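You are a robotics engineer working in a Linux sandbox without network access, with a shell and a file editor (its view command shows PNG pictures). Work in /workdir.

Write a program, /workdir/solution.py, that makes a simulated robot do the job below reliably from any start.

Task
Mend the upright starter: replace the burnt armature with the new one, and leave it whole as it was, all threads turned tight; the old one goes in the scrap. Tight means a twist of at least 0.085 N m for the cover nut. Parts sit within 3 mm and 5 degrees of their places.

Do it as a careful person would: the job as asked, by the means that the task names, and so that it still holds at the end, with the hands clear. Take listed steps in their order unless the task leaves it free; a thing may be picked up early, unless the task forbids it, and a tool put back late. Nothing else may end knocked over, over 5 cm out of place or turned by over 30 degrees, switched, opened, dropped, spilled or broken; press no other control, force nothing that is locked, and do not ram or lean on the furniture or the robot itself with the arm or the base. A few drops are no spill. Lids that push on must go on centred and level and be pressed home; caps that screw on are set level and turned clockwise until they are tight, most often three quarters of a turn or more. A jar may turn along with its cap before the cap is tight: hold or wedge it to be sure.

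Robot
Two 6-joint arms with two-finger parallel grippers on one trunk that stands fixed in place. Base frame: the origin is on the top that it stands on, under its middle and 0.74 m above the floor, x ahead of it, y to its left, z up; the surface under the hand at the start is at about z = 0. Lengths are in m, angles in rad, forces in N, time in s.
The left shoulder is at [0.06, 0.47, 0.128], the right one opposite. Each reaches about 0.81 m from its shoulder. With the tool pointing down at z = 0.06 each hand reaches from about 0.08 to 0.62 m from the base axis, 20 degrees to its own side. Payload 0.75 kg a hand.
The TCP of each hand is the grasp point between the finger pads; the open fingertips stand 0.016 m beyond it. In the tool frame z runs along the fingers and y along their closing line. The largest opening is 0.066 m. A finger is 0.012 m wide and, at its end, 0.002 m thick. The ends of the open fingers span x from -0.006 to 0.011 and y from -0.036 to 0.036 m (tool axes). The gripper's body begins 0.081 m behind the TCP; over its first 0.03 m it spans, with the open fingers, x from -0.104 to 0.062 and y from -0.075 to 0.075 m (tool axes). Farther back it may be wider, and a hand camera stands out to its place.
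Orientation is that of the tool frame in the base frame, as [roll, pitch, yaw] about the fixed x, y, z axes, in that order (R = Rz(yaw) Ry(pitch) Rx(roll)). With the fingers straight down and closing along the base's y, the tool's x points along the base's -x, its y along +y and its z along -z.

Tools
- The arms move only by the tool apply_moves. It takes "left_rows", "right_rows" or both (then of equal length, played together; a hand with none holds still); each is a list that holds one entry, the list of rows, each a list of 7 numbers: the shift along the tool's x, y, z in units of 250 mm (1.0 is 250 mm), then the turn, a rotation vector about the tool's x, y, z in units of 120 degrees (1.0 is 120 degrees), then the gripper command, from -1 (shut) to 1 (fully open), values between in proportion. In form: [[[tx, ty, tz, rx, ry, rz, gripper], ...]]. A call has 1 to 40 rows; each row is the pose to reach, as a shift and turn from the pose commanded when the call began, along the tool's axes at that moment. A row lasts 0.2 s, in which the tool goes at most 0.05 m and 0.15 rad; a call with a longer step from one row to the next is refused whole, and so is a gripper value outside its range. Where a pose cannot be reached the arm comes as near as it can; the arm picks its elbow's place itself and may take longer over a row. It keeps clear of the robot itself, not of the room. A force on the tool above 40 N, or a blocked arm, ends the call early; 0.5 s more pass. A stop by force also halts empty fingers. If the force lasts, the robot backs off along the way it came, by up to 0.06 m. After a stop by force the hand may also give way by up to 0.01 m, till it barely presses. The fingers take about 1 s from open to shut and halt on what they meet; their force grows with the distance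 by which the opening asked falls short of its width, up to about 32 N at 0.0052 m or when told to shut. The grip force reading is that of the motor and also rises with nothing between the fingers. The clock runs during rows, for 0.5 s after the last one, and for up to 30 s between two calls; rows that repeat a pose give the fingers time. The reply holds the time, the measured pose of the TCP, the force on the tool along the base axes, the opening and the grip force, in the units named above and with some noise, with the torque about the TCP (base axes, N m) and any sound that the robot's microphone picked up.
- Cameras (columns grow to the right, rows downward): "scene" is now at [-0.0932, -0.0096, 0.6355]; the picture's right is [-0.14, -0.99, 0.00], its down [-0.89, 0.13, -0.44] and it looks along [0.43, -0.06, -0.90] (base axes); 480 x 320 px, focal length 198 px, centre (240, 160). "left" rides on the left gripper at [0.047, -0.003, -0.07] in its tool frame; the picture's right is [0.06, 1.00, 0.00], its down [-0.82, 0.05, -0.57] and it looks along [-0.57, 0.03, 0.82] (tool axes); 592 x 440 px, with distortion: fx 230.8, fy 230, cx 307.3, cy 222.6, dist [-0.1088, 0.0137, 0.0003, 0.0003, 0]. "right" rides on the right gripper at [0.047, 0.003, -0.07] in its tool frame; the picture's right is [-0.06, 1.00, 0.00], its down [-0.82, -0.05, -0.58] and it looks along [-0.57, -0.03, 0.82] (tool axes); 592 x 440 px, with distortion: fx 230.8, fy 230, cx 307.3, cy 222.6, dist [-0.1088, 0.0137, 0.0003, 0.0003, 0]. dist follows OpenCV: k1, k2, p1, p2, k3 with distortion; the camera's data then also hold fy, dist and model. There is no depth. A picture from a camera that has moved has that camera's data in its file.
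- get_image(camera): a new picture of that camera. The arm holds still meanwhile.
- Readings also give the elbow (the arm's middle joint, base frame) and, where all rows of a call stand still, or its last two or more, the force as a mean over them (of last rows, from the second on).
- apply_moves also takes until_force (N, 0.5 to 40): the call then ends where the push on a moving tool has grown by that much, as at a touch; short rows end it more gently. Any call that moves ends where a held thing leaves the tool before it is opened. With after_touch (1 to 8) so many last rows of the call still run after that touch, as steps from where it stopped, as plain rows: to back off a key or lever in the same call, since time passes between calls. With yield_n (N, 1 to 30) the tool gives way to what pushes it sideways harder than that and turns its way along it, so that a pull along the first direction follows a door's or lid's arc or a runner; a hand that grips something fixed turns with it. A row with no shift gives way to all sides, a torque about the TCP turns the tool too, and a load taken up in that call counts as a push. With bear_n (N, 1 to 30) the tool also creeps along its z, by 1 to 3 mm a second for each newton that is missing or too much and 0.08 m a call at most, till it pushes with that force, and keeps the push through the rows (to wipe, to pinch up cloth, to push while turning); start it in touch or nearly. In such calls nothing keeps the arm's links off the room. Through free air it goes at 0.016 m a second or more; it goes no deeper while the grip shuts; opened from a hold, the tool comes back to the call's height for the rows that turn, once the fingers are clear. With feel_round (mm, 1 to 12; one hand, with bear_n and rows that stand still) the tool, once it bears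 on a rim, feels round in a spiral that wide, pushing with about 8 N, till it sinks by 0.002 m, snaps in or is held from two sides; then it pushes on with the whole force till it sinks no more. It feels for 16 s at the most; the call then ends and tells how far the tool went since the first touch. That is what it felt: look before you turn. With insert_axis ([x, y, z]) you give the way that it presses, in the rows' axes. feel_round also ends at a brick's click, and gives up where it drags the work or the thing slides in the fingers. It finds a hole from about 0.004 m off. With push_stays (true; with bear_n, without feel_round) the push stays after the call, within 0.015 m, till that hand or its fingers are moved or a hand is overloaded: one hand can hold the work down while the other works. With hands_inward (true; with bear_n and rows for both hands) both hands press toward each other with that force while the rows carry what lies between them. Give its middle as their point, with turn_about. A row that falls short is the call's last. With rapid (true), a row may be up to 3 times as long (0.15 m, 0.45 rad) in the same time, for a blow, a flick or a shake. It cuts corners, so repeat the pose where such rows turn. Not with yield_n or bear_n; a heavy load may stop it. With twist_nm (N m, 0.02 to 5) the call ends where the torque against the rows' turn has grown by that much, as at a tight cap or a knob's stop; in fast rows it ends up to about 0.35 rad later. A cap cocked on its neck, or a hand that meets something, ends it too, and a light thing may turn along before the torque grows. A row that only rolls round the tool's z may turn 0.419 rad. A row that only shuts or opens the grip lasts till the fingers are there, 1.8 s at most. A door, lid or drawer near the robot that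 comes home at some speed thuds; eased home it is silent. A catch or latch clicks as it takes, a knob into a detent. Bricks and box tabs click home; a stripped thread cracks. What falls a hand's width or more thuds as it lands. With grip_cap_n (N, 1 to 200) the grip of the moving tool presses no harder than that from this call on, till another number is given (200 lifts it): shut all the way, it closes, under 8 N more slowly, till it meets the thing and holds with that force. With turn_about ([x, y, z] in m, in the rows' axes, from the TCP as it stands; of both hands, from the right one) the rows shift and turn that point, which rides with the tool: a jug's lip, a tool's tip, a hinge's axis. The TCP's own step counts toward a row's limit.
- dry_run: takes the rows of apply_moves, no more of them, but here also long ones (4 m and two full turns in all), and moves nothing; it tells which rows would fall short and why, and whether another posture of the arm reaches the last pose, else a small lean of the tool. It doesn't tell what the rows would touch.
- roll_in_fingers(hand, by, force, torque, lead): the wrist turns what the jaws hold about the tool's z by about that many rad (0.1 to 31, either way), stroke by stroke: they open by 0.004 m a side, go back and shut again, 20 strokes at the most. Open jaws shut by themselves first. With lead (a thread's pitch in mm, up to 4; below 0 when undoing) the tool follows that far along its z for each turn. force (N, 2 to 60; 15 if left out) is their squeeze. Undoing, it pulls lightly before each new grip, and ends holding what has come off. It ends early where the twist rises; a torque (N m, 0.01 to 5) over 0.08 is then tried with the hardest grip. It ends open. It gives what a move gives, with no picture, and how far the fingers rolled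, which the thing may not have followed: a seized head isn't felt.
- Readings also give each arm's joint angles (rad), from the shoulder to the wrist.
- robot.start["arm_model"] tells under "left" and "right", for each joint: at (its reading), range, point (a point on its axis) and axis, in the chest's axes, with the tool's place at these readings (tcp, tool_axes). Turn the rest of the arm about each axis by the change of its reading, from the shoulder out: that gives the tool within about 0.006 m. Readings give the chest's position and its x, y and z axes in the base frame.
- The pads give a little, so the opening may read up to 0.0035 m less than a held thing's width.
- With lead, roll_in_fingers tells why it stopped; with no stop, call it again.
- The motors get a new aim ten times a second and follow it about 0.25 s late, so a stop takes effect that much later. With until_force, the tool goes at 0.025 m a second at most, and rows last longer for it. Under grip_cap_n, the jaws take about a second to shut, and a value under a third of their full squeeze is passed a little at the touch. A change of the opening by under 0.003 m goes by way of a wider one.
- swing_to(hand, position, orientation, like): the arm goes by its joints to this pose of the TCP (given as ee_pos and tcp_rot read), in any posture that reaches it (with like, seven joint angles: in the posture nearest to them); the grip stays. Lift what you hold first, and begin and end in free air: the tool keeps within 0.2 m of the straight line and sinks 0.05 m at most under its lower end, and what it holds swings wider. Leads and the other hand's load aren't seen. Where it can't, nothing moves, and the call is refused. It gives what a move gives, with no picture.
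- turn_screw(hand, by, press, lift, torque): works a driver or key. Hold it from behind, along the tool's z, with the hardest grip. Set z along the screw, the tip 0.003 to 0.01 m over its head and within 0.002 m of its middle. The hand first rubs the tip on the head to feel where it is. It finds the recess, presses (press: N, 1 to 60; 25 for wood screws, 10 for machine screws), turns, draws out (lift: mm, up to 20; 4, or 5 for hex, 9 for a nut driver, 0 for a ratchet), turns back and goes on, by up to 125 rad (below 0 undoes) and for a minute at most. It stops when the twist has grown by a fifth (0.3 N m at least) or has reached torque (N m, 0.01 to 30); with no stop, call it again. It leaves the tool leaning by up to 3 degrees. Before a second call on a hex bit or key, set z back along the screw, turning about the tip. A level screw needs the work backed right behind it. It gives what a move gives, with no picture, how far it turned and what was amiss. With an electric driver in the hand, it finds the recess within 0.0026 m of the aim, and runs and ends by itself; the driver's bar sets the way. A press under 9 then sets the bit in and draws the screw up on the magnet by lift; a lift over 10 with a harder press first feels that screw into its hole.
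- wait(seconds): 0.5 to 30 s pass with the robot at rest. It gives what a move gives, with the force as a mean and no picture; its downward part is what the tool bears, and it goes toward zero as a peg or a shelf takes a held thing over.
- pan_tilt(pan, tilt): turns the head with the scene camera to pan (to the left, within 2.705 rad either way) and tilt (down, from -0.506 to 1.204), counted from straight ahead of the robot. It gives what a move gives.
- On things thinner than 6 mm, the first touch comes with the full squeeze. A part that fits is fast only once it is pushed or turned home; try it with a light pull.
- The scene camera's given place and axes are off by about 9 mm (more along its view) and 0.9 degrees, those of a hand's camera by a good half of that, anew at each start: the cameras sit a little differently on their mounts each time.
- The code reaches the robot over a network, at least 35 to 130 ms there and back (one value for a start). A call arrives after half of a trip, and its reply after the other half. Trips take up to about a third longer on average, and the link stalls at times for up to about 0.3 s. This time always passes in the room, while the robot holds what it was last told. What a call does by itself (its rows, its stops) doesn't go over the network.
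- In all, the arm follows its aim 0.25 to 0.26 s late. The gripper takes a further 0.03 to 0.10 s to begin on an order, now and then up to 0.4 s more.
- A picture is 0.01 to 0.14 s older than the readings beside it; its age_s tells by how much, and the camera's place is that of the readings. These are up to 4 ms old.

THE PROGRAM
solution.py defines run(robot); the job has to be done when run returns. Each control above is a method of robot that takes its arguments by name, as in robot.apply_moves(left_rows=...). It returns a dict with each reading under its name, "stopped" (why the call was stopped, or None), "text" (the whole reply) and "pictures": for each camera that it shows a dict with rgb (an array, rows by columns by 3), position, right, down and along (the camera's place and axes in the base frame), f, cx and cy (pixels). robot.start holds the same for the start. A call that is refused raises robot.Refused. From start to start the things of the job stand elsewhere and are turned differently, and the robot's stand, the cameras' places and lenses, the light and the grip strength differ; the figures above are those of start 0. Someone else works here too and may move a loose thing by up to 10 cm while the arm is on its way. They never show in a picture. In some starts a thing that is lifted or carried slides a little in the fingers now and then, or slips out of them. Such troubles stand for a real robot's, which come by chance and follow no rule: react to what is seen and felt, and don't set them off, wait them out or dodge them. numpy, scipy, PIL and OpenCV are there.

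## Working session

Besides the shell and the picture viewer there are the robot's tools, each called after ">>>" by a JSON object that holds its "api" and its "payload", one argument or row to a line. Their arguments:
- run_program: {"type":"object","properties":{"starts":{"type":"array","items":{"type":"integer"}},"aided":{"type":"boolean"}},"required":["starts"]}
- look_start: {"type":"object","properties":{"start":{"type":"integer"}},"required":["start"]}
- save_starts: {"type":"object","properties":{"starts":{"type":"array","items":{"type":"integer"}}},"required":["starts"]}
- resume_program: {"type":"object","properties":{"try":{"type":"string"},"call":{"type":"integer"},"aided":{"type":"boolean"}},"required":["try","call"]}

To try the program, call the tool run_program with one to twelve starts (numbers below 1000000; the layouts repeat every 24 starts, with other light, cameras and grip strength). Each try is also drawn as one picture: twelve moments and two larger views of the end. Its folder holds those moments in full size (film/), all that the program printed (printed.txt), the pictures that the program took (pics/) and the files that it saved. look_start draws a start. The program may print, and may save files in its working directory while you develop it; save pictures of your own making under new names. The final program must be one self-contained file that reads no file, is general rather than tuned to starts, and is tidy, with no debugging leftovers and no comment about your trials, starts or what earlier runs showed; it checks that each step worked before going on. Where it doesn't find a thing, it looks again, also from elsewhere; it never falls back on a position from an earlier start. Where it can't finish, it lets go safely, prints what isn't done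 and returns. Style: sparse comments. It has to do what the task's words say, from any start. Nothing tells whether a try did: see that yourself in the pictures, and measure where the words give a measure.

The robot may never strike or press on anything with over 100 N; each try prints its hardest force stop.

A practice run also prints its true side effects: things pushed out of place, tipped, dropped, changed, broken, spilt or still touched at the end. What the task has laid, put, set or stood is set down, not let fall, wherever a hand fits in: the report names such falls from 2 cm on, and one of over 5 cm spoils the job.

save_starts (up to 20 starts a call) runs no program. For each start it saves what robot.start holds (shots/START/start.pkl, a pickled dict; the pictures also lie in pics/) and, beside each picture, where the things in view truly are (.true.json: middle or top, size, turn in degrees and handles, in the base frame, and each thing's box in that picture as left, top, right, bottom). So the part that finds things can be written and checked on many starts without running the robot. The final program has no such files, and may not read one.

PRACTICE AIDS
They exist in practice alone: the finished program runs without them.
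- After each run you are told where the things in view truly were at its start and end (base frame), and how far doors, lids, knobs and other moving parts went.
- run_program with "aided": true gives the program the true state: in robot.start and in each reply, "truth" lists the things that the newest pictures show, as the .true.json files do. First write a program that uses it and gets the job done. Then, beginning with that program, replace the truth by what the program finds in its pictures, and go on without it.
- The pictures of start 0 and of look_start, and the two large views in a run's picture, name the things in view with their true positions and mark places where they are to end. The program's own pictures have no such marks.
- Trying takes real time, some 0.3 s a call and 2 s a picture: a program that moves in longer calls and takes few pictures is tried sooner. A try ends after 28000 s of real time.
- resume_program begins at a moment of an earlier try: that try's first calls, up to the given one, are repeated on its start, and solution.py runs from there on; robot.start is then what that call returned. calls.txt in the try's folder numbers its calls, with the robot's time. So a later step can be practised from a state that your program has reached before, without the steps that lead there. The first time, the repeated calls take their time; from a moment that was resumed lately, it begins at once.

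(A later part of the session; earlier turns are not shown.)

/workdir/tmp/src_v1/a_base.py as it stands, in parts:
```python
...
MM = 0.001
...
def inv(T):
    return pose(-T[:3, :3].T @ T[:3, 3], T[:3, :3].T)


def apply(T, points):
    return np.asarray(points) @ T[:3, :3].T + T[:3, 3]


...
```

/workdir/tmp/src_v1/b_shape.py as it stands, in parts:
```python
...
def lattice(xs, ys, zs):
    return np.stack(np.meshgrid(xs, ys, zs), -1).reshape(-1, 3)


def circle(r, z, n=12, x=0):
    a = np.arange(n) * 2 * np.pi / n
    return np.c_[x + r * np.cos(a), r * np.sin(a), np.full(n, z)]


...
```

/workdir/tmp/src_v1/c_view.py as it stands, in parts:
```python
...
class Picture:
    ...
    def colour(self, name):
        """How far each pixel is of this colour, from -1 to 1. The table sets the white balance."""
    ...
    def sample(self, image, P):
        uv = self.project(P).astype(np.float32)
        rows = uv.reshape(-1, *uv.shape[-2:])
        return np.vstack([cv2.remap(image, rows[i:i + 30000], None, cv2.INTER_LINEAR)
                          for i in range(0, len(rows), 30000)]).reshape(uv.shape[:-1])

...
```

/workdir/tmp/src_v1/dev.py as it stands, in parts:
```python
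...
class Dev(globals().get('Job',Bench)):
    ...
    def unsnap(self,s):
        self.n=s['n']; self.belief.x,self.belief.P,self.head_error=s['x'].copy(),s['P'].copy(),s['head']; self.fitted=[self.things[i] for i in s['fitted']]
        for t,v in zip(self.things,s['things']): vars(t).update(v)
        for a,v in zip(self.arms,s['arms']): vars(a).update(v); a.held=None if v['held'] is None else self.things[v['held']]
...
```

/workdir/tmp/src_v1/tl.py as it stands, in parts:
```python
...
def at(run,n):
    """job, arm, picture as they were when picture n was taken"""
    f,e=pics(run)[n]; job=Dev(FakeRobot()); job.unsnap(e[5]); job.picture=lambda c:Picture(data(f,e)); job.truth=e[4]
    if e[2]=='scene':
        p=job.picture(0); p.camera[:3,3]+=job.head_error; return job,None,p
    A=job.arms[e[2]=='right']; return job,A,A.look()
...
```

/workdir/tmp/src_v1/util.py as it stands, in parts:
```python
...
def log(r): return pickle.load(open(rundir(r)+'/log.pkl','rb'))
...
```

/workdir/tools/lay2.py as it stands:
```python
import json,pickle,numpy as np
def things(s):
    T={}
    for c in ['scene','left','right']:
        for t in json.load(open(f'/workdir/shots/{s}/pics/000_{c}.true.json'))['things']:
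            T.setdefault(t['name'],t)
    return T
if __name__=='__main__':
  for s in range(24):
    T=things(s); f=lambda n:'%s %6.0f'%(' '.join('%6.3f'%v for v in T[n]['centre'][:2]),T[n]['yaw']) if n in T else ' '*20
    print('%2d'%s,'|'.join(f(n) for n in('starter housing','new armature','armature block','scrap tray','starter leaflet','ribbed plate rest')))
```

View /workdir/tmp/a.png

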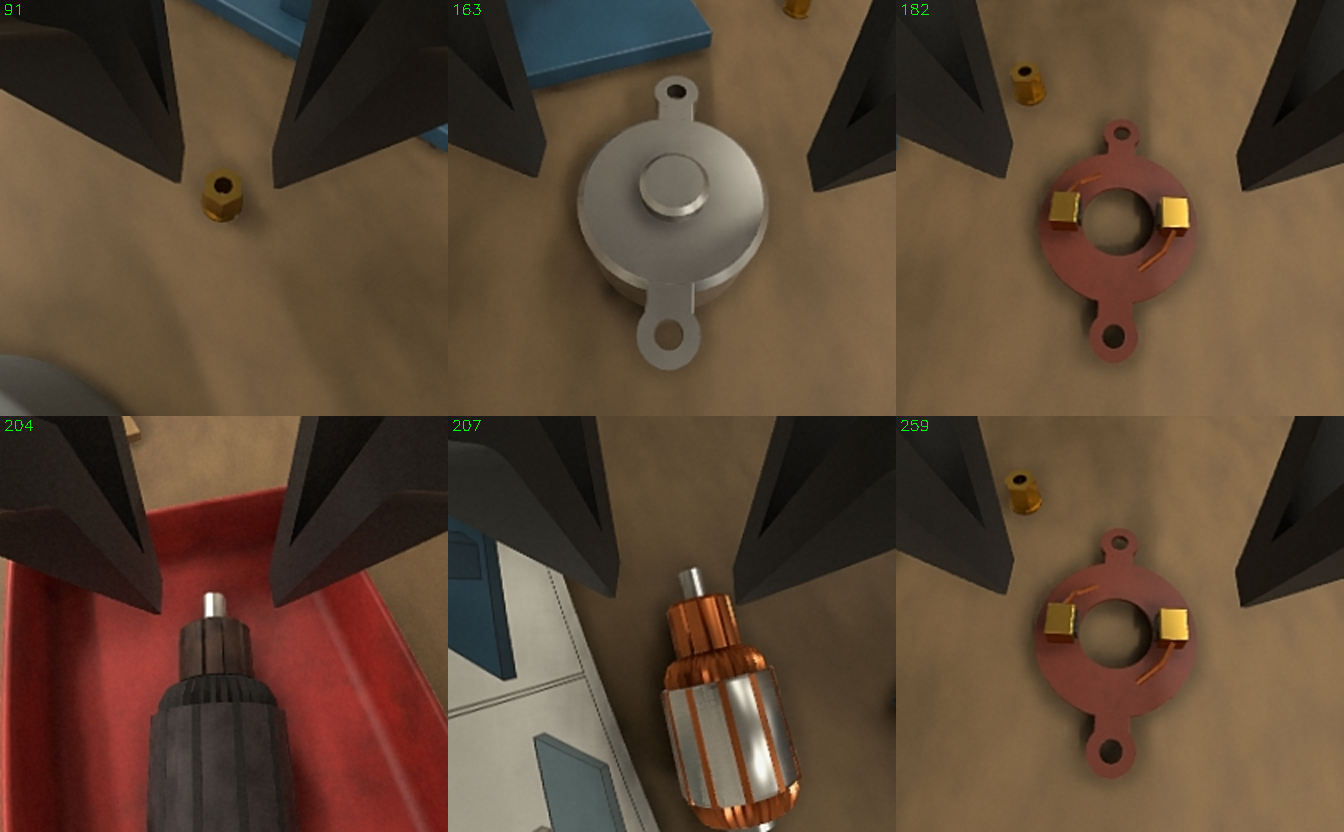

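```bash
cd /workdir/src; cat > t20.py <<'E'
from tl import *
for run in ('013_start0','013_start2','013_start14'):
  L=log(run); marks=[e for e in L if e[0]=='mark']
  for m,ix,P in zip(marks[1:6],(3,4,2,1,0),([circle(4.4,14),circle(5,7)],[circle(4.4,14)],[circle(17,28)],[circle(17,3)[[0,1,5,6,7,11]]],[lattice([0],[-8,0,8],[50,60,70])])):
    job,A,pic=at(run,m[1]); job.unsnap(m[3]); t=job.things[ix]; pic.colour('table')
    for p in P:
        Q=apply(inv(pic.camera)@t.pose,p*MM); s=np.stack([pic.sample(np.ascontiguousarray(pic.maps['tint'][...,k]),Q) for k in range(3)],1); print(run,t.name,np.percentile(s,10,0),np.median(s,0),np.percentile(s,90,0))
E
python t20.py
```

```text
013_start0 cover nut [ 0.05  0.5  -0.09] [ 0.06  0.53 -0.06] [ 0.06  0.56 -0.04]
013_start0 cover nut [ 0.05  0.5  -0.77] [ 0.17  0.53 -0.48] [ 0.22  0.65 -0.05]
013_start0 cover nut [ 0.05  0.5  -0.18] [ 0.05  0.53 -0.16] [ 0.06  0.55 -0.14]
013_start0 end cover [-0.17 -0.24  0.05] [-0.16 -0.23  0.13] [-0.15 -0.22  0.49]
013_start0 brush plate [ 0.32 -0.15 -0.43] [ 0.37 -0.12 -0.38] [ 0.4   0.14 -0.31]
013_start0 burnt armature [-0.13 -0.27 -0.8 ] [-0.11 -0.25 -0.65] [-0.08 -0.24 -0.44]
013_start2 cover nut [ 0.06  0.48 -0.16] [ 0.07  0.52 -0.12] [ 0.08  0.56 -0.09]
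013_start2 cover nut [ 0.06  0.5  -0.77] [ 0.16  0.56 -0.46] [ 0.19  0.67 -0.13]
013_start2 cover nut [-0.    0.42  0.39] [0.01 0.46 0.5 ] [0.03 0.48 0.63]
013_start2 end cover [-0.15 -0.22 -0.11] [-0.14 -0.21  0.06] [-0.13 -0.19  0.22]
013_start2 brush plate [ 0.19 -0.2  -0.46] [ 0.36 -0.13 -0.34] [ 0.4   0.12 -0.23]
013_start2 burnt armature [-0.16 -0.26 -0.71] [-0.13 -0.25 -0.5 ] [-0.11 -0.24 -0.39]
013_start14 cover nut [ 0.05  0.45 -0.1 ] [ 0.05  0.47 -0.07] [ 0.06  0.52 -0.04]
013_start14 cover nut [ 0.05  0.47 -0.71] [ 0.13  0.58 -0.43] [ 0.21  0.7  -0.07]
013_start14 cover nut [ 0.06  0.47 -0.24] [ 0.06  0.53 -0.21] [ 0.07  0.57 -0.17]
013_start14 end cover [-0.15 -0.24  0.11] [-0.14 -0.22  0.19] [-0.14 -0.21  0.25]
013_start14 brush plate [ 0.29 -0.11 -0.61] [ 0.4  -0.08 -0.52] [ 0.45  0.1  -0.14]
013_start14 burnt armature [-0.15 -0.28 -0.97] [-0.13 -0.25 -0.72] [-0.09 -0.22 -0.3 ]
```

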